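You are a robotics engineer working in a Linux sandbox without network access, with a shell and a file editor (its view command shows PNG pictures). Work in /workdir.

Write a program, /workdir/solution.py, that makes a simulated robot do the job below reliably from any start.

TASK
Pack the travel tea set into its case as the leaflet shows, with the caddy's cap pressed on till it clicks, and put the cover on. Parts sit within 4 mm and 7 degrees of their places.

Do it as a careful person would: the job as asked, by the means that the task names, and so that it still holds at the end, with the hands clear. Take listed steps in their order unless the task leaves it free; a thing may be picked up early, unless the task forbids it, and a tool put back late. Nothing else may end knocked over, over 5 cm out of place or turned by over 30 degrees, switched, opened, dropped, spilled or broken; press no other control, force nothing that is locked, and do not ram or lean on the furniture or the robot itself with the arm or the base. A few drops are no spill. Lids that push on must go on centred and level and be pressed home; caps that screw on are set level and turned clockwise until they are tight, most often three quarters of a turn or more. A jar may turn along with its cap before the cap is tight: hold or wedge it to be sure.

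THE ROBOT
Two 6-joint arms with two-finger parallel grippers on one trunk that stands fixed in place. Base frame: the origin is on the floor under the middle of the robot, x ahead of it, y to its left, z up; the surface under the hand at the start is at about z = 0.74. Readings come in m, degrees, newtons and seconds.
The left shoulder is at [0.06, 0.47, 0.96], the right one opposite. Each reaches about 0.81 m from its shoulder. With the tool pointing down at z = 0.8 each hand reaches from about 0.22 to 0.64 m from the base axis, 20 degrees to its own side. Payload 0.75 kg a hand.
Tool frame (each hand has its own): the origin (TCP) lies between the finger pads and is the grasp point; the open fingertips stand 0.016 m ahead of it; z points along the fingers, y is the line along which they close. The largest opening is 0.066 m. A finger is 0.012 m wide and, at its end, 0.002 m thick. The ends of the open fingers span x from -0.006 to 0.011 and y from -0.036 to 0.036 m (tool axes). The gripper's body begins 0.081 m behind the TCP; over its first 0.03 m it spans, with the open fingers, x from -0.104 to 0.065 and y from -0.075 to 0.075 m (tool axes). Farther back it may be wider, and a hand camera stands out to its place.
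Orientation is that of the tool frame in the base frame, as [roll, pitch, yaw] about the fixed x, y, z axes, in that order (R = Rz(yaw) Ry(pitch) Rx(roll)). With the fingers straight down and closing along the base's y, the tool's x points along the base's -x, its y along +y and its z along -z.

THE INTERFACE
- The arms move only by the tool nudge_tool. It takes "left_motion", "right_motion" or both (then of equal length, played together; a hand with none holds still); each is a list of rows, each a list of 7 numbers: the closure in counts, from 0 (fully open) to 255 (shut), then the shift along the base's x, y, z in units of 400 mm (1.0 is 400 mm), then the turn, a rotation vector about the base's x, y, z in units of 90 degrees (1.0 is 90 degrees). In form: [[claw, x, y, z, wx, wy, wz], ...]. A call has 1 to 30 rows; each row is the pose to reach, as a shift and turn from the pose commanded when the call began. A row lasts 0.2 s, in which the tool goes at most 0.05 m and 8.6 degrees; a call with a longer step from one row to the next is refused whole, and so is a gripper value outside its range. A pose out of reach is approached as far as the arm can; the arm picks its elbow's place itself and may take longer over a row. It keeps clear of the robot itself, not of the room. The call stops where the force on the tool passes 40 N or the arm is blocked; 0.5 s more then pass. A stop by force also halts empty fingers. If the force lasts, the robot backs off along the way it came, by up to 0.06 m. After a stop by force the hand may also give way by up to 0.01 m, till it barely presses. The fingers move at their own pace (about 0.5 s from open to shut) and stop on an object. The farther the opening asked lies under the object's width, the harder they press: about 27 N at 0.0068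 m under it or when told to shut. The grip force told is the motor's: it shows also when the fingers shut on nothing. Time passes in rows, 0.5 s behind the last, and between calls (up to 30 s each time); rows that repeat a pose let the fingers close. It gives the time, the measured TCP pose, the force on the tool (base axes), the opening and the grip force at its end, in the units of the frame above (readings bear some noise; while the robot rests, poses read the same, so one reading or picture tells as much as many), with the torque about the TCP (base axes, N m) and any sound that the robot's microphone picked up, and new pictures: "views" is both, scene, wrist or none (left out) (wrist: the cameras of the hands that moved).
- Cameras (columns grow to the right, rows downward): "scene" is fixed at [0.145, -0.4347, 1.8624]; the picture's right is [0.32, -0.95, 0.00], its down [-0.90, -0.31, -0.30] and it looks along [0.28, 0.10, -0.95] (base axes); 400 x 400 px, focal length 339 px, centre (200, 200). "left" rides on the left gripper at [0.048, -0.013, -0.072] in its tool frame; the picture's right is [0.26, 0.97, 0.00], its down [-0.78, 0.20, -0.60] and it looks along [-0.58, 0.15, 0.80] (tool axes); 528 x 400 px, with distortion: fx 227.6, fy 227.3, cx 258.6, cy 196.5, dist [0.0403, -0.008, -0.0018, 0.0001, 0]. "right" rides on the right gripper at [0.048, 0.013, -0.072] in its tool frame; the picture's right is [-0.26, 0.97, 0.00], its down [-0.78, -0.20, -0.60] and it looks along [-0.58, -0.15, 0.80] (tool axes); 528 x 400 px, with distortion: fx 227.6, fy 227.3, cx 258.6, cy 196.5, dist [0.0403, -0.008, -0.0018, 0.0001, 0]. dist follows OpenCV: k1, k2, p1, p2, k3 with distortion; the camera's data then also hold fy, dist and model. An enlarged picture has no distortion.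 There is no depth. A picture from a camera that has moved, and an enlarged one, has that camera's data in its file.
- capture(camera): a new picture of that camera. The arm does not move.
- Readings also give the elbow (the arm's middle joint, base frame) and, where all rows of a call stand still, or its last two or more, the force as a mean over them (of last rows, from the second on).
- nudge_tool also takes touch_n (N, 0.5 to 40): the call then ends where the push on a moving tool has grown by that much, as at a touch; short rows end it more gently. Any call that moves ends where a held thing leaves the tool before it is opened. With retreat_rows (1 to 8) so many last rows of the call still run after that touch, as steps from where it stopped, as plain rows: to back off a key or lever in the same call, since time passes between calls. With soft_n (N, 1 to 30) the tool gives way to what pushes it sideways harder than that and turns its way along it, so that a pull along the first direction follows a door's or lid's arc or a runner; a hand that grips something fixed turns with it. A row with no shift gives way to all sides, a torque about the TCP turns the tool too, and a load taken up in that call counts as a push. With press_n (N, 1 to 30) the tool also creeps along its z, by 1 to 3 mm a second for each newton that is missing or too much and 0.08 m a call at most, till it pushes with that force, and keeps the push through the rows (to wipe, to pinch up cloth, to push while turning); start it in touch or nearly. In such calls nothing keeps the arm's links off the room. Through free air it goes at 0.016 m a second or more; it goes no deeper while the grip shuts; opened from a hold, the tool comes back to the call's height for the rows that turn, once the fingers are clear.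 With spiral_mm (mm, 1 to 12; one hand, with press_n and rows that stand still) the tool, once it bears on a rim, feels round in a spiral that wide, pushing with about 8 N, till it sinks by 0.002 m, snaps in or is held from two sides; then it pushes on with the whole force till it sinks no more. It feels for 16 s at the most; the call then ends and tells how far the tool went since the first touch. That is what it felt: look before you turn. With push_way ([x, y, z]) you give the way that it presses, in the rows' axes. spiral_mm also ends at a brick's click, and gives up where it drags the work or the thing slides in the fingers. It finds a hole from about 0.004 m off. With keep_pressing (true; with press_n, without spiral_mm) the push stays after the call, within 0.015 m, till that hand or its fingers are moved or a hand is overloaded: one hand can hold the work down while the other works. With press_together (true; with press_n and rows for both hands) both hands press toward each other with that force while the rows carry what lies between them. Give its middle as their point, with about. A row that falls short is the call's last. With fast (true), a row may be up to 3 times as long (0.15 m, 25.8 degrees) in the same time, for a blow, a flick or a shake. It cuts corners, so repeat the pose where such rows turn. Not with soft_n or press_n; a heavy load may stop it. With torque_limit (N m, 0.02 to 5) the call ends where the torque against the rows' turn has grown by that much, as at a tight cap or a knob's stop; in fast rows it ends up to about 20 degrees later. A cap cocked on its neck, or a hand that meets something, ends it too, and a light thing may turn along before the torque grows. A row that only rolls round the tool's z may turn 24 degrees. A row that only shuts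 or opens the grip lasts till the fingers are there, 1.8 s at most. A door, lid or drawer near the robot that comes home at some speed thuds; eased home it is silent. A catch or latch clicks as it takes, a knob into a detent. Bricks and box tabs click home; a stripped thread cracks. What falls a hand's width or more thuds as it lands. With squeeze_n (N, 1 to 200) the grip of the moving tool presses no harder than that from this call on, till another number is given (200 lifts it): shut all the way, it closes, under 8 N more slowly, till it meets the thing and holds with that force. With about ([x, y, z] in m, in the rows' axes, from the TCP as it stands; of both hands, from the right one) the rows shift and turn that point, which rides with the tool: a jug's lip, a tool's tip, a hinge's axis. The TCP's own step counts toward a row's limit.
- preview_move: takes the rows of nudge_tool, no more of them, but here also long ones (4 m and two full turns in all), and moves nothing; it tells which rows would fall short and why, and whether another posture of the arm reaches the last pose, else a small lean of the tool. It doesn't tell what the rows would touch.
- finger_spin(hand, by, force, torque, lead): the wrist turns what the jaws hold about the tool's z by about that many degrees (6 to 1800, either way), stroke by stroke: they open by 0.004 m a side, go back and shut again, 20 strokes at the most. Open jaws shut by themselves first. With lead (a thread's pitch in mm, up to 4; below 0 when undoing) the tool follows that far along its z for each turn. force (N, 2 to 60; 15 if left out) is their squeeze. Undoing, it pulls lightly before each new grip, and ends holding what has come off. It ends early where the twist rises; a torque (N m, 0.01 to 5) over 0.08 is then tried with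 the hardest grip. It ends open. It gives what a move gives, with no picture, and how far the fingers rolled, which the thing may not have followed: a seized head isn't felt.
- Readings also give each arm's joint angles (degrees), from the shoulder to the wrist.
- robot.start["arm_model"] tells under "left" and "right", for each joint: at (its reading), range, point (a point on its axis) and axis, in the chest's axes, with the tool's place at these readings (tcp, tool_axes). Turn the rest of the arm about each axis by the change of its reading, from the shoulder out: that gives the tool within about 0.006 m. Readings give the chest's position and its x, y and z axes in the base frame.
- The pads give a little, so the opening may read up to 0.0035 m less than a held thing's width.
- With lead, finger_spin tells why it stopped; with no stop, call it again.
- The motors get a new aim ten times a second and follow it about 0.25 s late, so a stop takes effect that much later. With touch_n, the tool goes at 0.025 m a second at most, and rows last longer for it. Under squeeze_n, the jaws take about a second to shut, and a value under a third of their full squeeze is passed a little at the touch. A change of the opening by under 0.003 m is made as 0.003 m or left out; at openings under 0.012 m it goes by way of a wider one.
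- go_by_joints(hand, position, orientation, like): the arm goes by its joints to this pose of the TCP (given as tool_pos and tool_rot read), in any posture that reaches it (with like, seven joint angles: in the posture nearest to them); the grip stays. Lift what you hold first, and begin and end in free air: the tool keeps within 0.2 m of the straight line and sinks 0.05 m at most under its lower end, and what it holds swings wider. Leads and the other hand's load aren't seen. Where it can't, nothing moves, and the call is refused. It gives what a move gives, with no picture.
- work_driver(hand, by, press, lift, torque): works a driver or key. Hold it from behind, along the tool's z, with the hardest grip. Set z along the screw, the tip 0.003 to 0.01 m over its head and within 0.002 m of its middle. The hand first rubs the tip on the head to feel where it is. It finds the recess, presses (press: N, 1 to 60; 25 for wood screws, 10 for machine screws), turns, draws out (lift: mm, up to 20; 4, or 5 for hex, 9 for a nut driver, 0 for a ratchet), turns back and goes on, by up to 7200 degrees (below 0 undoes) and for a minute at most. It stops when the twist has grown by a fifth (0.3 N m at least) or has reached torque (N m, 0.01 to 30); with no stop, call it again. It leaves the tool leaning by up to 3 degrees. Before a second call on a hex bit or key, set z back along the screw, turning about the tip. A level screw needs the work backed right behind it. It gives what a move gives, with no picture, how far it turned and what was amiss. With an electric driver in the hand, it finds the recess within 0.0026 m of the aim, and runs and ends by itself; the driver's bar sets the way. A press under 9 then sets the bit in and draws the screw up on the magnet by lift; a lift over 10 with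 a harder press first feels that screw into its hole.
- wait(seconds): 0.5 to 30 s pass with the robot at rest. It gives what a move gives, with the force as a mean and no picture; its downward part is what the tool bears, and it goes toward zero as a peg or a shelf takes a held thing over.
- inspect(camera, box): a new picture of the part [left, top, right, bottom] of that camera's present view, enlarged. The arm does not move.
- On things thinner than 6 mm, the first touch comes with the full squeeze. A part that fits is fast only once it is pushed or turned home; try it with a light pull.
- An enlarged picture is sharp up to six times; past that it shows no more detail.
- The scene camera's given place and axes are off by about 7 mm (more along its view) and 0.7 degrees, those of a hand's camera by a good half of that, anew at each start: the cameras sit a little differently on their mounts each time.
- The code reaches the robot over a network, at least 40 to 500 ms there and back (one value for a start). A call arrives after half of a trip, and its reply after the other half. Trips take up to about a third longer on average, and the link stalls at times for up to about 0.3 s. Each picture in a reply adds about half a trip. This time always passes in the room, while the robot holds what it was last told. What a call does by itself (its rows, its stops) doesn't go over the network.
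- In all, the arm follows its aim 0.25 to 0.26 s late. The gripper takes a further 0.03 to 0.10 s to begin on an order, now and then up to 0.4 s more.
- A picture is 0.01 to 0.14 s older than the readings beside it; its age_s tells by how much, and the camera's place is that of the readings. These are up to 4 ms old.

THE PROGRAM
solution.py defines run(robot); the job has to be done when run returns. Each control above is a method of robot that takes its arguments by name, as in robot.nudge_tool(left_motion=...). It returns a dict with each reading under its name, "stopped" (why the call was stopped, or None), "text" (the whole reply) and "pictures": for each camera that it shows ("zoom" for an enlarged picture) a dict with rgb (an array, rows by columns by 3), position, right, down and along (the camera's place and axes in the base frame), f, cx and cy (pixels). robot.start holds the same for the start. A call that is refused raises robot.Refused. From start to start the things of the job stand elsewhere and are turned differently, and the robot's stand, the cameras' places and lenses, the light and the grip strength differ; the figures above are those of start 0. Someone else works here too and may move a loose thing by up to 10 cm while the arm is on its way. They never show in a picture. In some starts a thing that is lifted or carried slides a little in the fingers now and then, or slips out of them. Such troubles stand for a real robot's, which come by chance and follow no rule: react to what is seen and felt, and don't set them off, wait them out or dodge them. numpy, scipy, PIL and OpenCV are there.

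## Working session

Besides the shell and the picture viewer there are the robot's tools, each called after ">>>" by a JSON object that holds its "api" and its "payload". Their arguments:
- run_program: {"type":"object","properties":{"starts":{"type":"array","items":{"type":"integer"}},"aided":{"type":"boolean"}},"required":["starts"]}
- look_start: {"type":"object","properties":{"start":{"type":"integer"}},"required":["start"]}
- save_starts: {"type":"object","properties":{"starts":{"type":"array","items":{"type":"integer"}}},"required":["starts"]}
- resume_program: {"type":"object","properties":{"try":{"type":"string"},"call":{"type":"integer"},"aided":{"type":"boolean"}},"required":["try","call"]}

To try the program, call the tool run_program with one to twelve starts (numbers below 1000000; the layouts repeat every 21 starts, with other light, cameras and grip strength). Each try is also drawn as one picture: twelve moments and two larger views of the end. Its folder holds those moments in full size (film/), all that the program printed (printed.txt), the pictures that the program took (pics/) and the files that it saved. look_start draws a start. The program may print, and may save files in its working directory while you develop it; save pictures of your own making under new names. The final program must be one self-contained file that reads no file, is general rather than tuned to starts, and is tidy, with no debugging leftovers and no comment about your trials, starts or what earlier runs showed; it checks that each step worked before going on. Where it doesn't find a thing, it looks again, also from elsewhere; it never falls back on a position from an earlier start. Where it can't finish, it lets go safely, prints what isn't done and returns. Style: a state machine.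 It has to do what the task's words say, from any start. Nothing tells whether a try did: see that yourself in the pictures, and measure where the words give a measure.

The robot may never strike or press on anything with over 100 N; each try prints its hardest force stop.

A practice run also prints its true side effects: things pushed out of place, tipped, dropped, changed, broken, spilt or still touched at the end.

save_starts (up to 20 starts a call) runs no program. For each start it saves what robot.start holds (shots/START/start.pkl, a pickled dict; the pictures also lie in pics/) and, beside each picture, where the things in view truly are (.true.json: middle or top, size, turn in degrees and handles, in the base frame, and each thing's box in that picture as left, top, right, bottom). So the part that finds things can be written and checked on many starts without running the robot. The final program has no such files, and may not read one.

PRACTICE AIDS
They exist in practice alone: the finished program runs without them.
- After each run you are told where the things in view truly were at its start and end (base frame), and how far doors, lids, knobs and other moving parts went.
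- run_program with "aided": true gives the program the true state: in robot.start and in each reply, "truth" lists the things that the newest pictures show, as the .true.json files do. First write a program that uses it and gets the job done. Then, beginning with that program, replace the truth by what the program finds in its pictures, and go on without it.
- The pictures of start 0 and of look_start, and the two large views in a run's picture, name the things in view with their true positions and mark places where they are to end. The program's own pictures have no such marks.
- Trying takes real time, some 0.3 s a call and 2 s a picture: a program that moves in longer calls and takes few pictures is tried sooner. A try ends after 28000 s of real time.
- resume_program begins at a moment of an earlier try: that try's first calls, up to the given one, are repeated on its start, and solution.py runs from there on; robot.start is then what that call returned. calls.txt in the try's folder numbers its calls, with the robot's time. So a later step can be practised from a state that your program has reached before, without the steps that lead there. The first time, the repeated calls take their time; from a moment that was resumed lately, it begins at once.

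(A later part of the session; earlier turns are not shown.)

>>> {"api": "run_program", "payload": {"starts": [21,22,23,24,25,26,27,28,29,30,31], "aided": true}}

```text
start 21: the program ran to its end; ended at 114 s after 65 calls; force stops 0; side effects: none; picture: runs/010_start21/film.png
truly, at the start (base frame, m): fitted tea case middle [0.482, -0.362, 0.753], turned -105.0 degrees; clay brewing pot middle [0.676, 0.064, 0.763], turned 24.0 degrees; sharing pitcher middle [0.581, 0.1, 0.778], turned -126.0 degrees; sealed travel caddy middle [0.598, -0.131, 0.779], turned 46.0 degrees; tasting cup middle [0.433, -0.103, 0.765], turned 92.0 degrees; tasting cup middle [0.42, 0.062, 0.765], turned -90.0 degrees; tasting cup middle [0.313, -0.139, 0.765], turned -67.0 degrees; tasting cup middle [0.42, -0.03, 0.765], turned -90.0 degrees; steel infuser middle [0.5, -0.122, 0.766], turned -90.0 degrees; clay pot lid middle [0.5, 0.062, 0.761], turned -90.0 degrees; bamboo tea scoop middle [0.323, 0.012, 0.755], turned -25.0 degrees; bamboo case cover middle [0.473, -0.697, 0.8], turned 178.0 degrees; travel caddy cap middle [0.497, -0.012, 0.756], turned -4.0 degrees; tea ware board middle [0.46, -0.03, 0.744], turned -90.0 degrees; checked towel middle [0.394, 0.3, 0.762], its own corners [[0.302, 0.399, 0.771], [0.302, 0.193, 0.774], [0.489, 0.206, 0.746], [0.5, 0.417, 0.746]], 36% lying open
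truly, at the end (base frame, m): fitted tea case middle [0.482, -0.362, 0.753], turned -105.0 degrees; clay brewing pot middle [0.676, 0.064, 0.763], turned 24.0 degrees; sharing pitcher middle [0.581, 0.1, 0.778], turned -126.0 degrees; sealed travel caddy middle [0.598, -0.131, 0.779], turned 46.0 degrees; tasting cup middle [0.433, -0.103, 0.765], turned 92.0 degrees; tasting cup middle [0.42, 0.062, 0.765], turned -90.0 degrees; tasting cup middle [0.313, -0.139, 0.765], turned -67.0 degrees; tasting cup middle [0.42, -0.03, 0.765], turned -90.0 degrees; steel infuser middle [0.5, -0.122, 0.766], turned -90.0 degrees; clay pot lid middle [0.5, 0.062, 0.761], turned -90.0 degrees; bamboo tea scoop middle [0.323, 0.012, 0.755], turned -25.0 degrees; bamboo case cover middle [0.473, -0.697, 0.8], turned 178.0 degrees; travel caddy cap middle [0.497, -0.012, 0.756], turned -4.0 degrees; checked towel middle [0.394, 0.3, 0.762], its own corners [[0.302, 0.399, 0.771], [0.302, 0.193, 0.774], [0.489, 0.206, 0.746], [0.5, 0.417, 0.746]], 36% lying open; bamboo washing basket middle [0.5, 0.3, 0.777], turned -90.0 degrees; red t-shirt middle [0.599, 0.307, 0.783], its own corners (two of the hem, then the upper outer ends) [[0.518, 0.319, 0.747], [0.607, 0.334, 0.746], [0.618, 0.207, 0.746], [0.545, 0.383, 0.747]], the middle of its top edge [0.687, 0.247, 0.747], 16% lying open
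[3.4 1.8 1.3] [7.5 4.2 2.3] [array([0.24, 0.72, 0.39, 0.1 , 0.14, 0.23]), array([0.39, 0.62, 0.46, 0.15, 0.06, 0.23])]

start 22: the program ran to its end; ended at 106 s after 65 calls; force stops 0; side effects: none; picture: runs/010_start22/film.png
truly, at the start (base frame, m): fitted tea case middle [0.495, -0.158, 0.753], turned -91.0 degrees; clay brewing pot middle [0.678, 0.139, 0.763], turned 75.0 degrees; sharing pitcher middle [0.58, 0.262, 0.778], turned -90.0 degrees; sealed travel caddy middle [0.675, 0.254, 0.771], turned 175.0 degrees; tasting cup middle [0.348, 0.188, 0.765], turned 116.0 degrees; tasting cup middle [0.42, 0.262, 0.765], turned -90.0 degrees; tasting cup middle [0.343, 0.006, 0.76], turned -150.0 degrees; tasting cup middle [0.499, 0.198, 0.765], turned -89.0 degrees; steel infuser middle [0.5, 0.078, 0.766], turned -90.0 degrees; clay pot lid middle [0.5, 0.262, 0.761], turned -90.0 degrees; bamboo tea scoop middle [0.314, 0.113, 0.755], turned 13.0 degrees; bamboo case cover middle [0.44, -0.528, 0.8], turned -120.0 degrees; travel caddy cap middle [0.564, 0.177, 0.756], turned 79.0 degrees; tea ware board middle [0.46, 0.17, 0.744], turned -90.0 degrees; checked towel middle [0.394, 0.5, 0.762], its own corners [[0.302, 0.599, 0.771], [0.302, 0.393, 0.774], [0.489, 0.406, 0.746], [0.5, 0.617, 0.746]], 36% lying open; bamboo washing basket middle [0.5, 0.5, 0.777], turned -90.0 degrees
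truly, at the end (base frame, m): fitted tea case middle [0.495, -0.158, 0.753], turned -91.0 degrees; clay brewing pot middle [0.678, 0.139, 0.763], turned 75.0 degrees; sharing pitcher middle [0.58, 0.262, 0.778], turned -90.0 degrees; sealed travel caddy middle [0.675, 0.254, 0.771], turned 175.0 degrees; tasting cup middle [0.348, 0.188, 0.765], turned 116.0 degrees; tasting cup middle [0.42, 0.262, 0.765], turned -90.0 degrees; tasting cup middle [0.343, 0.006, 0.76], turned -150.0 degrees; tasting cup middle [0.499, 0.198, 0.765], turned -89.0 degrees; steel infuser middle [0.5, 0.078, 0.766], turned -90.0 degrees; clay pot lid middle [0.5, 0.262, 0.761], turned -90.0 degrees; bamboo tea scoop middle [0.314, 0.113, 0.755], turned 13.0 degrees; bamboo case cover middle [0.44, -0.528, 0.8], turned -120.0 degrees; travel caddy cap middle [0.564, 0.177, 0.756], turned 79.0 degrees; checked towel middle [0.394, 0.5, 0.762], its own corners [[0.302, 0.599, 0.771], [0.302, 0.393, 0.774], [0.489, 0.406, 0.746], [0.5, 0.617, 0.746]], 36% lying open; bamboo washing basket middle [0.5, 0.5, 0.777], turned -90.0 degrees; red t-shirt middle [0.599, 0.507, 0.783], its own corners (two of the hem, then the upper outer ends) [[0.518, 0.519, 0.747], [0.607, 0.534, 0.746], [0.618, 0.407, 0.746], [0.545, 0.583, 0.747]], the middle of its top edge [0.687, 0.447, 0.747], 16% lying open
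[2.7 1.6 1.2] [10.3  5.7  2.6] [array([0.31, 0.63, 0.3 , 0.24, 0.12, 0.17]), array([0.21, 0.7 , 0.53, 0.12, 0.11, 0.25])]

start 23: the program ran to its end; ended at 93 s after 66 calls; force stops 0; side effects: none; picture: runs/010_start23/film.png
truly, at the start (base frame, m): fitted tea case middle [0.48, -0.354, 0.753], turned -86.0 degrees; clay brewing pot middle [0.58, -0.03, 0.771], turned -90.0 degrees; sharing pitcher middle [0.652, -0.014, 0.77], turned -96.0 degrees; sealed travel caddy middle [0.58, -0.122, 0.779], turned -90.0 degrees; tasting cup middle [0.292, -0.198, 0.757], turned -115.0 degrees; tasting cup middle [0.404, 0.052, 0.765], turned 140.0 degrees; tasting cup middle [0.34, -0.122, 0.765], turned -90.0 degrees; tasting cup middle [0.42, -0.03, 0.765], turned -90.0 degrees; steel infuser middle [0.585, 0.069, 0.766], turned -144.0 degrees; clay pot lid middle [0.5, 0.062, 0.761], turned -90.0 degrees; bamboo tea scoop middle [0.34, 0.02, 0.755], turned -90.0 degrees; bamboo case cover middle [0.451, -0.704, 0.8], turned -54.0 degrees; travel caddy cap middle [0.5, -0.03, 0.756], turned -90.0 degrees; checked towel middle [0.394, 0.3, 0.762], its own corners [[0.302, 0.399, 0.771], [0.302, 0.193, 0.774], [0.489, 0.206, 0.746], [0.5, 0.417, 0.746]], 36% lying open; bamboo washing basket middle [0.5, 0.3, 0.777], turned -90.0 degrees; red t-shirt middle [0.599, 0.307, 0.783], its own corners (two of the hem, then the upper outer ends) [[0.518, 0.319, 0.747], [0.607, 0.334, 0.746], [0.618, 0.207, 0.746], [0.545, 0.383, 0.747]], the middle of its top edge [0.687, 0.247, 0.747], 16% lying open
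truly, at the end (base frame, m): fitted tea case middle [0.48, -0.354, 0.753], turned -86.0 degrees; clay brewing pot middle [0.58, -0.03, 0.771], turned -90.0 degrees; sharing pitcher middle [0.652, -0.014, 0.77], turned -96.0 degrees; sealed travel caddy middle [0.58, -0.122, 0.779], turned -90.0 degrees; tasting cup middle [0.292, -0.198, 0.757], turned -115.0 degrees; tasting cup middle [0.404, 0.052, 0.765], turned 140.0 degrees; tasting cup middle [0.34, -0.122, 0.765], turned -90.0 degrees; tasting cup middle [0.42, -0.03, 0.765], turned -90.0 degrees; steel infuser middle [0.585, 0.069, 0.766], turned -144.0 degrees; clay pot lid middle [0.5, 0.062, 0.761], turned -90.0 degrees; bamboo tea scoop middle [0.34, 0.02, 0.755], turned -90.0 degrees; bamboo case cover middle [0.451, -0.704, 0.8], turned -54.0 degrees; travel caddy cap middle [0.5, -0.03, 0.756], turned -90.0 degrees; checked towel middle [0.394, 0.3, 0.762], its own corners [[0.302, 0.399, 0.771], [0.302, 0.193, 0.774], [0.489, 0.206, 0.746], [0.5, 0.417, 0.746]], 36% lying open; bamboo washing basket middle [0.5, 0.3, 0.777], turned -90.0 degrees; red t-shirt middle [0.599, 0.307, 0.783], its own corners (two of the hem, then the upper outer ends) [[0.518, 0.319, 0.747], [0.607, 0.334, 0.746], [0.618, 0.207, 0.746], [0.545, 0.383, 0.747]], the middle of its top edge [0.687, 0.247, 0.747], 16% lying open
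[3.2 2.  1.4] [8.  8.3 7. ] [array([0.35, 0.54, 0.57, 0.16, 0.2 , 0.18]), array([0.32, 0.65, 0.45, 0.15, 0.04, 0.24])]

start 24: the program ran to its end; ended at 99 s after 66 calls; force stops 0; side effects: none; picture: runs/010_start24/film.png
truly, at the start (base frame, m): fitted tea case middle [0.567, -0.213, 0.753], turned -89.0 degrees; clay brewing pot middle [0.64, 0.062, 0.771], turned -141.0 degrees; sharing pitcher middle [0.63, 0.212, 0.778], turned -90.0 degrees; sealed travel caddy middle [0.724, 0.216, 0.771], turned -85.0 degrees; tasting cup middle [0.47, 0.028, 0.765], turned -90.0 degrees; tasting cup middle [0.47, 0.212, 0.765], turned -90.0 degrees; tasting cup middle [0.388, -0.034, 0.761], turned -163.0 degrees; tasting cup middle [0.48, 0.11, 0.765], turned -72.0 degrees; steel infuser middle [0.55, 0.028, 0.766], turned -90.0 degrees; clay pot lid middle [0.55, 0.212, 0.761], turned -90.0 degrees; bamboo tea scoop middle [0.412, 0.133, 0.755], turned -91.0 degrees; bamboo case cover middle [0.492, -0.561, 0.8], turned 129.0 degrees; travel caddy cap middle [0.55, 0.12, 0.756], turned -90.0 degrees; tea ware board middle [0.51, 0.12, 0.744], turned -90.0 degrees; checked towel middle [0.444, 0.45, 0.762], its own corners [[0.352, 0.549, 0.771], [0.352, 0.343, 0.774], [0.539, 0.356, 0.746], [0.55, 0.567, 0.746]], 36% lying open
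truly, at the end (base frame, m): fitted tea case middle [0.567, -0.213, 0.753], turned -89.0 degrees; clay brewing pot middle [0.64, 0.062, 0.771], turned -141.0 degrees; sharing pitcher middle [0.63, 0.212, 0.778], turned -90.0 degrees; sealed travel caddy middle [0.724, 0.216, 0.771], turned -85.0 degrees; tasting cup middle [0.47, 0.028, 0.765], turned -90.0 degrees; tasting cup middle [0.47, 0.212, 0.765], turned -90.0 degrees; tasting cup middle [0.388, -0.034, 0.761], turned -163.0 degrees; tasting cup middle [0.48, 0.11, 0.765], turned -72.0 degrees; steel infuser middle [0.55, 0.028, 0.766], turned -90.0 degrees; clay pot lid middle [0.55, 0.212, 0.761], turned -90.0 degrees; bamboo tea scoop middle [0.412, 0.133, 0.755], turned -91.0 degrees; bamboo case cover middle [0.492, -0.561, 0.8], turned 129.0 degrees; travel caddy cap middle [0.55, 0.12, 0.756], turned -90.0 degrees; checked towel middle [0.444, 0.45, 0.762], its own corners [[0.352, 0.549, 0.771], [0.352, 0.343, 0.774], [0.539, 0.356, 0.746], [0.55, 0.567, 0.746]], 36% lying open; bamboo washing basket middle [0.55, 0.45, 0.777], turned -90.0 degrees; red t-shirt middle [0.649, 0.457, 0.783], its own corners (two of the hem, then the upper outer ends) [[0.568, 0.469, 0.747], [0.657, 0.484, 0.746], [0.668, 0.357, 0.746], [0.595, 0.533, 0.747]], the middle of its top edge [0.737, 0.397, 0.747], 16% lying open
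[2.5 1.7 1.3] [6.8 3.7 3.3] [array([0.23, 0.72, 0.38, 0.13, 0.1 , 0.18]), array([0.34, 0.66, 0.53, 0.18, 0.07, 0.25])]

start 25: the program ran to its end; ended at 94 s after 66 calls; force stops 0; side effects: none; picture: runs/010_start25/film.png
truly, at the start (base frame, m): fitted tea case middle [0.508, -0.169, 0.753], turned -88.0 degrees; clay brewing pot middle [0.595, 0.181, 0.771], turned 164.0 degrees; sharing pitcher middle [0.58, 0.262, 0.778], turned -90.0 degrees; sealed travel caddy middle [0.676, 0.256, 0.771], turned -121.0 degrees; tasting cup middle [0.413, 0.091, 0.765], turned 30.0 degrees; tasting cup middle [0.42, 0.262, 0.765], turned -90.0 degrees; tasting cup middle [0.304, 0.042, 0.765], turned -174.0 degrees; tasting cup middle [0.42, 0.17, 0.765], turned -90.0 degrees; steel infuser middle [0.583, 0.083, 0.766], turned -166.0 degrees; clay pot lid middle [0.5, 0.262, 0.761], turned -90.0 degrees; bamboo tea scoop middle [0.347, 0.194, 0.755], turned -97.0 degrees; bamboo case cover middle [0.451, -0.509, 0.8], turned 42.0 degrees; travel caddy cap middle [0.5, 0.17, 0.756], turned -90.0 degrees; tea ware board middle [0.46, 0.17, 0.744], turned -90.0 degrees; checked towel middle [0.394, 0.5, 0.762], its own corners [[0.302, 0.599, 0.771], [0.302, 0.393, 0.774], [0.489, 0.406, 0.746], [0.5, 0.617, 0.746]], 36% lying open; bamboo washing basket middle [0.5, 0.5, 0.777], turned -90.0 degrees
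truly, at the end (base frame, m): fitted tea case middle [0.508, -0.169, 0.753], turned -88.0 degrees; clay brewing pot middle [0.595, 0.181, 0.771], turned 164.0 degrees; sharing pitcher middle [0.58, 0.262, 0.778], turned -90.0 degrees; sealed travel caddy middle [0.676, 0.256, 0.771], turned -121.0 degrees; tasting cup middle [0.413, 0.091, 0.765], turned 30.0 degrees; tasting cup middle [0.42, 0.262, 0.765], turned -90.0 degrees; tasting cup middle [0.304, 0.042, 0.765], turned -174.0 degrees; tasting cup middle [0.42, 0.17, 0.765], turned -90.0 degrees; steel infuser middle [0.583, 0.083, 0.766], turned -166.0 degrees; clay pot lid middle [0.5, 0.262, 0.761], turned -90.0 degrees; bamboo tea scoop middle [0.347, 0.194, 0.755], turned -97.0 degrees; bamboo case cover middle [0.451, -0.509, 0.8], turned 42.0 degrees; travel caddy cap middle [0.5, 0.17, 0.756], turned -90.0 degrees; bamboo washing basket middle [0.5, 0.5, 0.777], turned -90.0 degrees; red t-shirt middle [0.599, 0.507, 0.783], its own corners (two of the hem, then the upper outer ends) [[0.518, 0.519, 0.747], [0.607, 0.534, 0.746], [0.618, 0.407, 0.746], [0.545, 0.583, 0.747]], the middle of its top edge [0.687, 0.447, 0.747], 16% lying open; tea ware board middle [0.46, 0.17, 0.744], turned -90.0 degrees
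[3.6 1.8 1.5] [6.9 5.6 5.4] [array([0.34, 0.67, 0.29, 0.28, 0.13, 0.23]), array([0.24, 0.63, 0.36, 0.16, 0.06, 0.23])]

start 26: the program ran to its end; ended at 122 s after 65 calls; force stops 0; side effects: none; picture: runs/010_start26/film.png
truly, at the start (base frame, m): fitted tea case middle [0.465, -0.171, 0.753], turned 0.0 degrees; clay brewing pot middle [0.669, 0.265, 0.763], turned -90.0 degrees; sharing pitcher middle [0.666, 0.175, 0.77], turned -61.0 degrees; sealed travel caddy middle [0.58, 0.078, 0.779], turned -90.0 degrees; tasting cup middle [0.42, 0.078, 0.765], turned -90.0 degrees; tasting cup middle [0.42, 0.262, 0.765], turned -90.0 degrees; tasting cup middle [0.275, 0.101, 0.76], turned 110.0 degrees; tasting cup middle [0.463, 0.167, 0.765], turned 8.0 degrees; steel infuser middle [0.5, 0.078, 0.766], turned -90.0 degrees; clay pot lid middle [0.5, 0.262, 0.761], turned -90.0 degrees; bamboo tea scoop middle [0.36, 0.175, 0.755], turned 146.0 degrees; bamboo case cover middle [0.437, -0.543, 0.8], turned -52.0 degrees; travel caddy cap middle [0.569, 0.141, 0.756], turned -93.0 degrees; tea ware board middle [0.46, 0.17, 0.744], turned -90.0 degrees; checked towel middle [0.394, 0.5, 0.762], its own corners [[0.302, 0.599, 0.771], [0.302, 0.393, 0.774], [0.489, 0.406, 0.746], [0.5, 0.617, 0.746]], 36% lying open; bamboo washing basket middle [0.5, 0.5, 0.777], turned -90.0 degrees
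truly, at the end (base frame, m): fitted tea case middle [0.465, -0.171, 0.753], turned 0.0 degrees; clay brewing pot middle [0.669, 0.265, 0.763], turned -90.0 degrees; sharing pitcher middle [0.666, 0.175, 0.77], turned -61.0 degrees; sealed travel caddy middle [0.58, 0.078, 0.779], turned -90.0 degrees; tasting cup middle [0.42, 0.078, 0.765], turned -90.0 degrees; tasting cup middle [0.42, 0.262, 0.765], turned -90.0 degrees; tasting cup middle [0.275, 0.101, 0.76], turned 110.0 degrees; tasting cup middle [0.463, 0.167, 0.765], turned 8.0 degrees; steel infuser middle [0.5, 0.078, 0.766], turned -90.0 degrees; clay pot lid middle [0.5, 0.262, 0.761], turned -90.0 degrees; bamboo tea scoop middle [0.36, 0.175, 0.755], turned 146.0 degrees; bamboo case cover middle [0.437, -0.543, 0.8], turned -52.0 degrees; travel caddy cap middle [0.569, 0.141, 0.756], turned -93.0 degrees; checked towel middle [0.394, 0.5, 0.762], its own corners [[0.302, 0.599, 0.771], [0.302, 0.393, 0.774], [0.489, 0.406, 0.746], [0.5, 0.617, 0.746]], 36% lying open; bamboo washing basket middle [0.5, 0.5, 0.777], turned -90.0 degrees; tea ware board middle [0.46, 0.17, 0.744], turned -90.0 degrees
[2.7 1.5 1.7] [6.4 5.6 3.6] [array([0.32, 0.64, 0.3 , 0.13, 0.08, 0.2 ]), array([0.31, 0.61, 0.63, 0.17, 0.09, 0.23])]

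start 27: the program ran to its end; ended at 100 s after 65 calls; force stops 0; side effects: none; picture: runs/010_start27/film.png
truly, at the start (base frame, m): fitted tea case middle [0.505, -0.137, 0.753], turned -93.0 degrees; clay brewing pot middle [0.674, 0.12, 0.763], turned -159.0 degrees; sharing pitcher middle [0.61, 0.303, 0.778], turned -147.0 degrees; sealed travel caddy middle [0.673, 0.218, 0.771], turned -109.0 degrees; tasting cup middle [0.442, 0.071, 0.765], turned 151.0 degrees; tasting cup middle [0.42, 0.262, 0.765], turned -90.0 degrees; tasting cup middle [0.349, 0.126, 0.765], turned -79.0 degrees; tasting cup middle [0.42, 0.17, 0.765], turned -90.0 degrees; steel infuser middle [0.536, 0.069, 0.766], turned -122.0 degrees; clay pot lid middle [0.5, 0.262, 0.761], turned -90.0 degrees; bamboo tea scoop middle [0.309, 0.243, 0.755], turned 54.0 degrees; bamboo case cover middle [0.443, -0.488, 0.8], turned -16.0 degrees; travel caddy cap middle [0.488, 0.183, 0.756], turned -67.0 degrees; tea ware board middle [0.46, 0.17, 0.744], turned -90.0 degrees; checked towel middle [0.394, 0.5, 0.762], its own corners [[0.302, 0.599, 0.771], [0.302, 0.393, 0.774], [0.489, 0.406, 0.746], [0.5, 0.617, 0.746]], 36% lying open; travel tea set leaflet middle [0.742, -0.154, 0.873], turned -89.0 degrees
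truly, at the end (base frame, m): fitted tea case middle [0.505, -0.137, 0.753], turned -93.0 degrees; clay brewing pot middle [0.674, 0.12, 0.763], turned -159.0 degrees; sharing pitcher middle [0.61, 0.303, 0.778], turned -147.0 degrees; sealed travel caddy middle [0.673, 0.218, 0.771], turned -109.0 degrees; tasting cup middle [0.442, 0.071, 0.765], turned 151.0 degrees; tasting cup middle [0.42, 0.262, 0.765], turned -90.0 degrees; tasting cup middle [0.349, 0.126, 0.765], turned -79.0 degrees; tasting cup middle [0.42, 0.17, 0.765], turned -90.0 degrees; steel infuser middle [0.536, 0.069, 0.766], turned -122.0 degrees; clay pot lid middle [0.5, 0.262, 0.761], turned -90.0 degrees; bamboo tea scoop middle [0.309, 0.243, 0.755], turned 54.0 degrees; bamboo case cover middle [0.443, -0.488, 0.8], turned -16.0 degrees; travel caddy cap middle [0.488, 0.183, 0.756], turned -67.0 degrees; checked towel middle [0.394, 0.5, 0.762], its own corners [[0.302, 0.599, 0.771], [0.302, 0.393, 0.774], [0.489, 0.406, 0.746], [0.5, 0.617, 0.746]], 36% lying open; bamboo washing basket middle [0.5, 0.5, 0.777], turned -90.0 degrees; red t-shirt middle [0.599, 0.508, 0.783], its own corners (two of the hem, then the upper outer ends) [[0.518, 0.519, 0.747], [0.607, 0.534, 0.746], [0.618, 0.407, 0.746], [0.545, 0.583, 0.747]], the middle of its top edge [0.687, 0.447, 0.747], 16% lying open
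[3.2 1.7 1.2] [9.7 3.4 3.4] [array([0.36, 0.65, 0.55, 0.13, 0.11, 0.21]), array([0.24, 0.58, 0.63, 0.11, 0.09, 0.25])]

start 28: the program ran to its end; ended at 124 s after 66 calls; force stops 0; side effects: none; picture: runs/010_start28/film.png
truly, at the start (base frame, m): fitted tea case middle [0.475, -0.103, 0.753], turned 171.0 degrees; clay brewing pot middle [0.58, 0.27, 0.771], turned -90.0 degrees; sharing pitcher middle [0.679, 0.386, 0.77], turned -147.0 degrees; sealed travel caddy middle [0.58, 0.178, 0.779], turned -90.0 degrees; tasting cup middle [0.501, 0.146, 0.765], turned 47.0 degrees; tasting cup middle [0.42, 0.362, 0.765], turned -90.0 degrees; tasting cup middle [0.582, 0.11, 0.757], turned -107.0 degrees; tasting cup middle [0.392, 0.294, 0.765], turned 103.0 degrees; steel infuser middle [0.671, 0.292, 0.758], turned -163.0 degrees; clay pot lid middle [0.494, 0.337, 0.761], turned 145.0 degrees; bamboo tea scoop middle [0.34, 0.32, 0.755], turned -90.0 degrees; bamboo case cover middle [0.475, -0.451, 0.8], turned -117.0 degrees; travel caddy cap middle [0.508, 0.227, 0.756], turned -98.0 degrees; tea ware board middle [0.46, 0.27, 0.744], turned -90.0 degrees; bamboo washing basket middle [0.5, 0.6, 0.777], turned -90.0 degrees; checked towel middle [0.394, 0.6, 0.762], its own corners [[0.302, 0.699, 0.771], [0.302, 0.493, 0.774], [0.489, 0.506, 0.746], [0.5, 0.717, 0.746]], 36% lying open
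truly, at the end (base frame, m): fitted tea case middle [0.475, -0.103, 0.753], turned 171.0 degrees; clay brewing pot middle [0.58, 0.27, 0.771], turned -90.0 degrees; sharing pitcher middle [0.679, 0.386, 0.77], turned -147.0 degrees; sealed travel caddy middle [0.58, 0.178, 0.779], turned -90.0 degrees; tasting cup middle [0.501, 0.146, 0.765], turned 47.0 degrees; tasting cup middle [0.42, 0.362, 0.765], turned -90.0 degrees; tasting cup middle [0.582, 0.11, 0.757], turned -107.0 degrees; tasting cup middle [0.392, 0.294, 0.765], turned 103.0 degrees; steel infuser middle [0.671, 0.292, 0.758], turned -163.0 degrees; clay pot lid middle [0.494, 0.337, 0.761], turned 145.0 degrees; bamboo tea scoop middle [0.34, 0.32, 0.755], turned -90.0 degrees; bamboo case cover middle [0.475, -0.451, 0.8], turned -117.0 degrees; travel caddy cap middle [0.508, 0.227, 0.756], turned -98.0 degrees; checked towel middle [0.394, 0.6, 0.762], its own corners [[0.302, 0.699, 0.771], [0.302, 0.493, 0.774], [0.489, 0.506, 0.746], [0.5, 0.717, 0.746]], 36% lying open; bamboo washing basket middle [0.5, 0.6, 0.777], turned -90.0 degrees; tea ware board middle [0.46, 0.27, 0.744], turned -90.0 degrees
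[4.3 2.2 1.4] [9.2 5.1 3.8] [array([0.29, 0.69, 0.34, 0.14, 0.13, 0.21]), array([0.27, 0.69, 0.53, 0.16, 0.11, 0.21])]

start 29: the program ran to its end; ended at 94 s after 65 calls; force stops 0; side effects: none; picture: runs/010_start29/film.png
truly, at the start (base frame, m): fitted tea case middle [0.504, -0.164, 0.753], turned -90.0 degrees; clay brewing pot middle [0.58, 0.17, 0.771], turned -90.0 degrees; sharing pitcher middle [0.676, 0.252, 0.77], turned 112.0 degrees; sealed travel caddy middle [0.664, 0.147, 0.771], turned -158.0 degrees; tasting cup middle [0.472, 0.076, 0.765], turned -153.0 degrees; tasting cup middle [0.42, 0.262, 0.765], turned -90.0 degrees; tasting cup middle [0.316, 0.102, 0.765], turned -65.0 degrees; tasting cup middle [0.4, 0.193, 0.765], turned -91.0 degrees; steel infuser middle [0.55, 0.078, 0.766], turned -20.0 degrees; clay pot lid middle [0.533, 0.266, 0.761], turned -39.0 degrees; bamboo tea scoop middle [0.34, 0.22, 0.755], turned -90.0 degrees; bamboo case cover middle [0.537, -0.52, 0.8], turned -160.0 degrees; travel caddy cap middle [0.464, 0.157, 0.756], turned 94.0 degrees; tea ware board middle [0.46, 0.17, 0.744], turned -90.0 degrees; travel tea set leaflet middle [0.734, -0.148, 0.873], turned -90.0 degrees; checked towel middle [0.394, 0.5, 0.762], its own corners [[0.302, 0.599, 0.771], [0.302, 0.393, 0.774], [0.489, 0.406, 0.746], [0.5, 0.617, 0.746]], 36% lying open
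truly, at the end (base frame, m): fitted tea case middle [0.504, -0.164, 0.753], turned -90.0 degrees; clay brewing pot middle [0.58, 0.17, 0.771], turned -90.0 degrees; sharing pitcher middle [0.676, 0.252, 0.77], turned 112.0 degrees; sealed travel caddy middle [0.664, 0.147, 0.771], turned -158.0 degrees; tasting cup middle [0.472, 0.076, 0.765], turned -153.0 degrees; tasting cup middle [0.42, 0.262, 0.765], turned -90.0 degrees; tasting cup middle [0.316, 0.102, 0.765], turned -65.0 degrees; tasting cup middle [0.4, 0.193, 0.765], turned -91.0 degrees; steel infuser middle [0.55, 0.078, 0.766], turned -20.0 degrees; clay pot lid middle [0.533, 0.266, 0.761], turned -39.0 degrees; bamboo tea scoop middle [0.34, 0.22, 0.755], turned -90.0 degrees; bamboo case cover middle [0.537, -0.52, 0.8], turned -160.0 degrees; travel caddy cap middle [0.464, 0.157, 0.756], turned 94.0 degrees; checked towel middle [0.394, 0.5, 0.762], its own corners [[0.302, 0.599, 0.771], [0.302, 0.393, 0.774], [0.489, 0.406, 0.746], [0.5, 0.617, 0.746]], 36% lying open; bamboo washing basket middle [0.5, 0.5, 0.777], turned -90.0 degrees; red t-shirt middle [0.599, 0.507, 0.783], its own corners (two of the hem, then the upper outer ends) [[0.518, 0.519, 0.747], [0.607, 0.534, 0.746], [0.618, 0.407, 0.746], [0.545, 0.583, 0.747]], the middle of its top edge [0.687, 0.447, 0.747], 16% lying open
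[3.1 1.9 0.9] [8.6 4.6 2.6] [array([0.32, 0.71, 0.44, 0.13, 0.16, 0.22]), array([0.39, 0.64, 0.51, 0.27, 0.1 , 0.25])]

start 30: the program ran to its end; ended at 104 s after 65 calls; force stops 0; side effects: none; picture: runs/010_start30/film.png
truly, at the start (base frame, m): fitted tea case middle [0.474, -0.21, 0.753], turned 76.0 degrees; clay brewing pot middle [0.58, 0.17, 0.771], turned -90.0 degrees; sharing pitcher middle [0.678, 0.205, 0.77], turned -24.0 degrees; sealed travel caddy middle [0.601, 0.093, 0.779], turned -128.0 degrees; tasting cup middle [0.42, 0.078, 0.765], turned -90.0 degrees; tasting cup middle [0.392, 0.244, 0.765], turned -59.0 degrees; tasting cup middle [0.348, 0.117, 0.765], turned -92.0 degrees; tasting cup middle [0.573, 0.261, 0.765], turned 8.0 degrees; steel infuser middle [0.499, 0.1, 0.766], turned -15.0 degrees; clay pot lid middle [0.5, 0.262, 0.761], turned -90.0 degrees; bamboo tea scoop middle [0.31, 0.233, 0.755], turned 111.0 degrees; bamboo case cover middle [0.482, -0.553, 0.8], turned 17.0 degrees; travel caddy cap middle [0.5, 0.17, 0.756], turned -90.0 degrees; tea ware board middle [0.46, 0.17, 0.744], turned -90.0 degrees; checked towel middle [0.394, 0.5, 0.762], its own corners [[0.302, 0.599, 0.771], [0.302, 0.393, 0.774], [0.489, 0.406, 0.746], [0.5, 0.617, 0.746]], 36% lying open; bamboo washing basket middle [0.5, 0.5, 0.777], turned -90.0 degrees
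truly, at the end (base frame, m): fitted tea case middle [0.474, -0.21, 0.753], turned 76.0 degrees; clay brewing pot middle [0.58, 0.17, 0.771], turned -90.0 degrees; sharing pitcher middle [0.678, 0.205, 0.77], turned -24.0 degrees; sealed travel caddy middle [0.601, 0.093, 0.779], turned -128.0 degrees; tasting cup middle [0.42, 0.078, 0.765], turned -90.0 degrees; tasting cup middle [0.392, 0.244, 0.765], turned -59.0 degrees; tasting cup middle [0.348, 0.117, 0.765], turned -92.0 degrees; tasting cup middle [0.573, 0.261, 0.765], turned 8.0 degrees; steel infuser middle [0.499, 0.1, 0.766], turned -15.0 degrees; clay pot lid middle [0.5, 0.262, 0.761], turned -90.0 degrees; bamboo tea scoop middle [0.31, 0.233, 0.755], turned 111.0 degrees; bamboo case cover middle [0.482, -0.553, 0.8], turned 17.0 degrees; travel caddy cap middle [0.5, 0.17, 0.756], turned -90.0 degrees; checked towel middle [0.394, 0.5, 0.762], its own corners [[0.302, 0.599, 0.771], [0.302, 0.393, 0.774], [0.489, 0.406, 0.746], [0.5, 0.617, 0.746]], 36% lying open; bamboo washing basket middle [0.5, 0.5, 0.777], turned -90.0 degrees; red t-shirt middle [0.599, 0.507, 0.783], its own corners (two of the hem, then the upper outer ends) [[0.518, 0.519, 0.747], [0.607, 0.534, 0.746], [0.618, 0.407, 0.746], [0.545, 0.583, 0.747]], the middle of its top edge [0.687, 0.447, 0.747], 16% lying open
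[2.8 1.6 0.9] [8.1 4.5 2.6] [array([0.28, 0.61, 0.43, 0.12, 0.09, 0.23]), array([0.36, 0.61, 0.59, 0.18, 0.15, 0.25])]

start 31: the program ran to its end; ended at 112 s after 66 calls; force stops 0; side effects: none; picture: runs/010_start31/film.png
truly, at the start (base frame, m): fitted tea case middle [0.514, -0.263, 0.753], turned -84.0 degrees; clay brewing pot middle [0.576, 0.065, 0.771], turned -90.0 degrees; sharing pitcher middle [0.637, 0.148, 0.774], turned -148.0 degrees; sealed travel caddy middle [0.523, -0.017, 0.779], turned -176.0 degrees; tasting cup middle [0.416, 0.012, 0.765], turned 163.0 degrees; tasting cup middle [0.417, 0.159, 0.765], turned -90.0 degrees; tasting cup middle [0.315, -0.072, 0.765], turned -145.0 degrees; tasting cup middle [0.39, 0.088, 0.765], turned -83.0 degrees; steel infuser middle [0.664, 0.067, 0.758], turned -171.0 degrees; clay pot lid middle [0.497, 0.158, 0.761], turned -90.0 degrees; bamboo tea scoop middle [0.336, 0.117, 0.755], turned -90.0 degrees; bamboo case cover middle [0.481, -0.651, 0.8], turned 170.0 degrees; travel caddy cap middle [0.496, 0.066, 0.756], turned -90.0 degrees; tea ware board middle [0.456, 0.066, 0.744], turned -90.0 degrees
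truly, at the end (base frame, m): fitted tea case middle [0.514, -0.263, 0.753], turned -84.0 degrees; clay brewing pot middle [0.576, 0.065, 0.771], turned -90.0 degrees; sharing pitcher middle [0.637, 0.148, 0.774], turned -148.0 degrees; sealed travel caddy middle [0.523, -0.017, 0.779], turned -176.0 degrees; tasting cup middle [0.416, 0.012, 0.765], turned 163.0 degrees; tasting cup middle [0.417, 0.159, 0.765], turned -90.0 degrees; tasting cup middle [0.315, -0.072, 0.765], turned -145.0 degrees; tasting cup middle [0.39, 0.088, 0.765], turned -83.0 degrees; steel infuser middle [0.664, 0.067, 0.758], turned -171.0 degrees; clay pot lid middle [0.497, 0.158, 0.761], turned -90.0 degrees; bamboo tea scoop middle [0.336, 0.117, 0.755], turned -90.0 degrees; bamboo case cover middle [0.481, -0.651, 0.8], turned 170.0 degrees; travel caddy cap middle [0.496, 0.066, 0.756], turned -90.0 degrees; checked towel middle [0.394, 0.4, 0.762], its own corners [[0.302, 0.499, 0.771], [0.302, 0.293, 0.774], [0.489, 0.306, 0.746], [0.5, 0.517, 0.746]], 36% lying open; bamboo washing basket middle [0.5, 0.4, 0.777], turned -90.0 degrees
[3.1 1.7 1. ] [6.1 3.8 1.9] [array([0.34, 0.75, 0.56, 0.13, 0.17, 0.25]), array([0.3 , 0.56, 0.46, 0.15, 0.15, 0.19])]
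```

```bash
cd /workdir; ls -R src tools exp | head -60; wc -l src/*.py; ls runs
```

```text
exp:
base.py
log.py
survey.py

src:
a_core.py
b_shapes.py
c_view.py
d_map.py
e_arm.py

tools:
cal1.py
cal2.py
cal3.py
dev.py
fr1.py
geo0.py
kin0.py
mont.py
prof1.py
show.py
sol.py
truth.py
vis0.py
  136 src/a_core.py
  139 src/b_shapes.py
  152 src/c_view.py
   97 src/d_map.py
  122 src/e_arm.py
  646 total
002_start1
004_start0
005_start14
006_start14
007_start14
007_start8
008_start18
008_start6
008_start8
009_start6
010_start21
010_start22
010_start23
010_start24
010_start25
010_start26
010_start27
010_start28
010_start29
010_start30
010_start31
```

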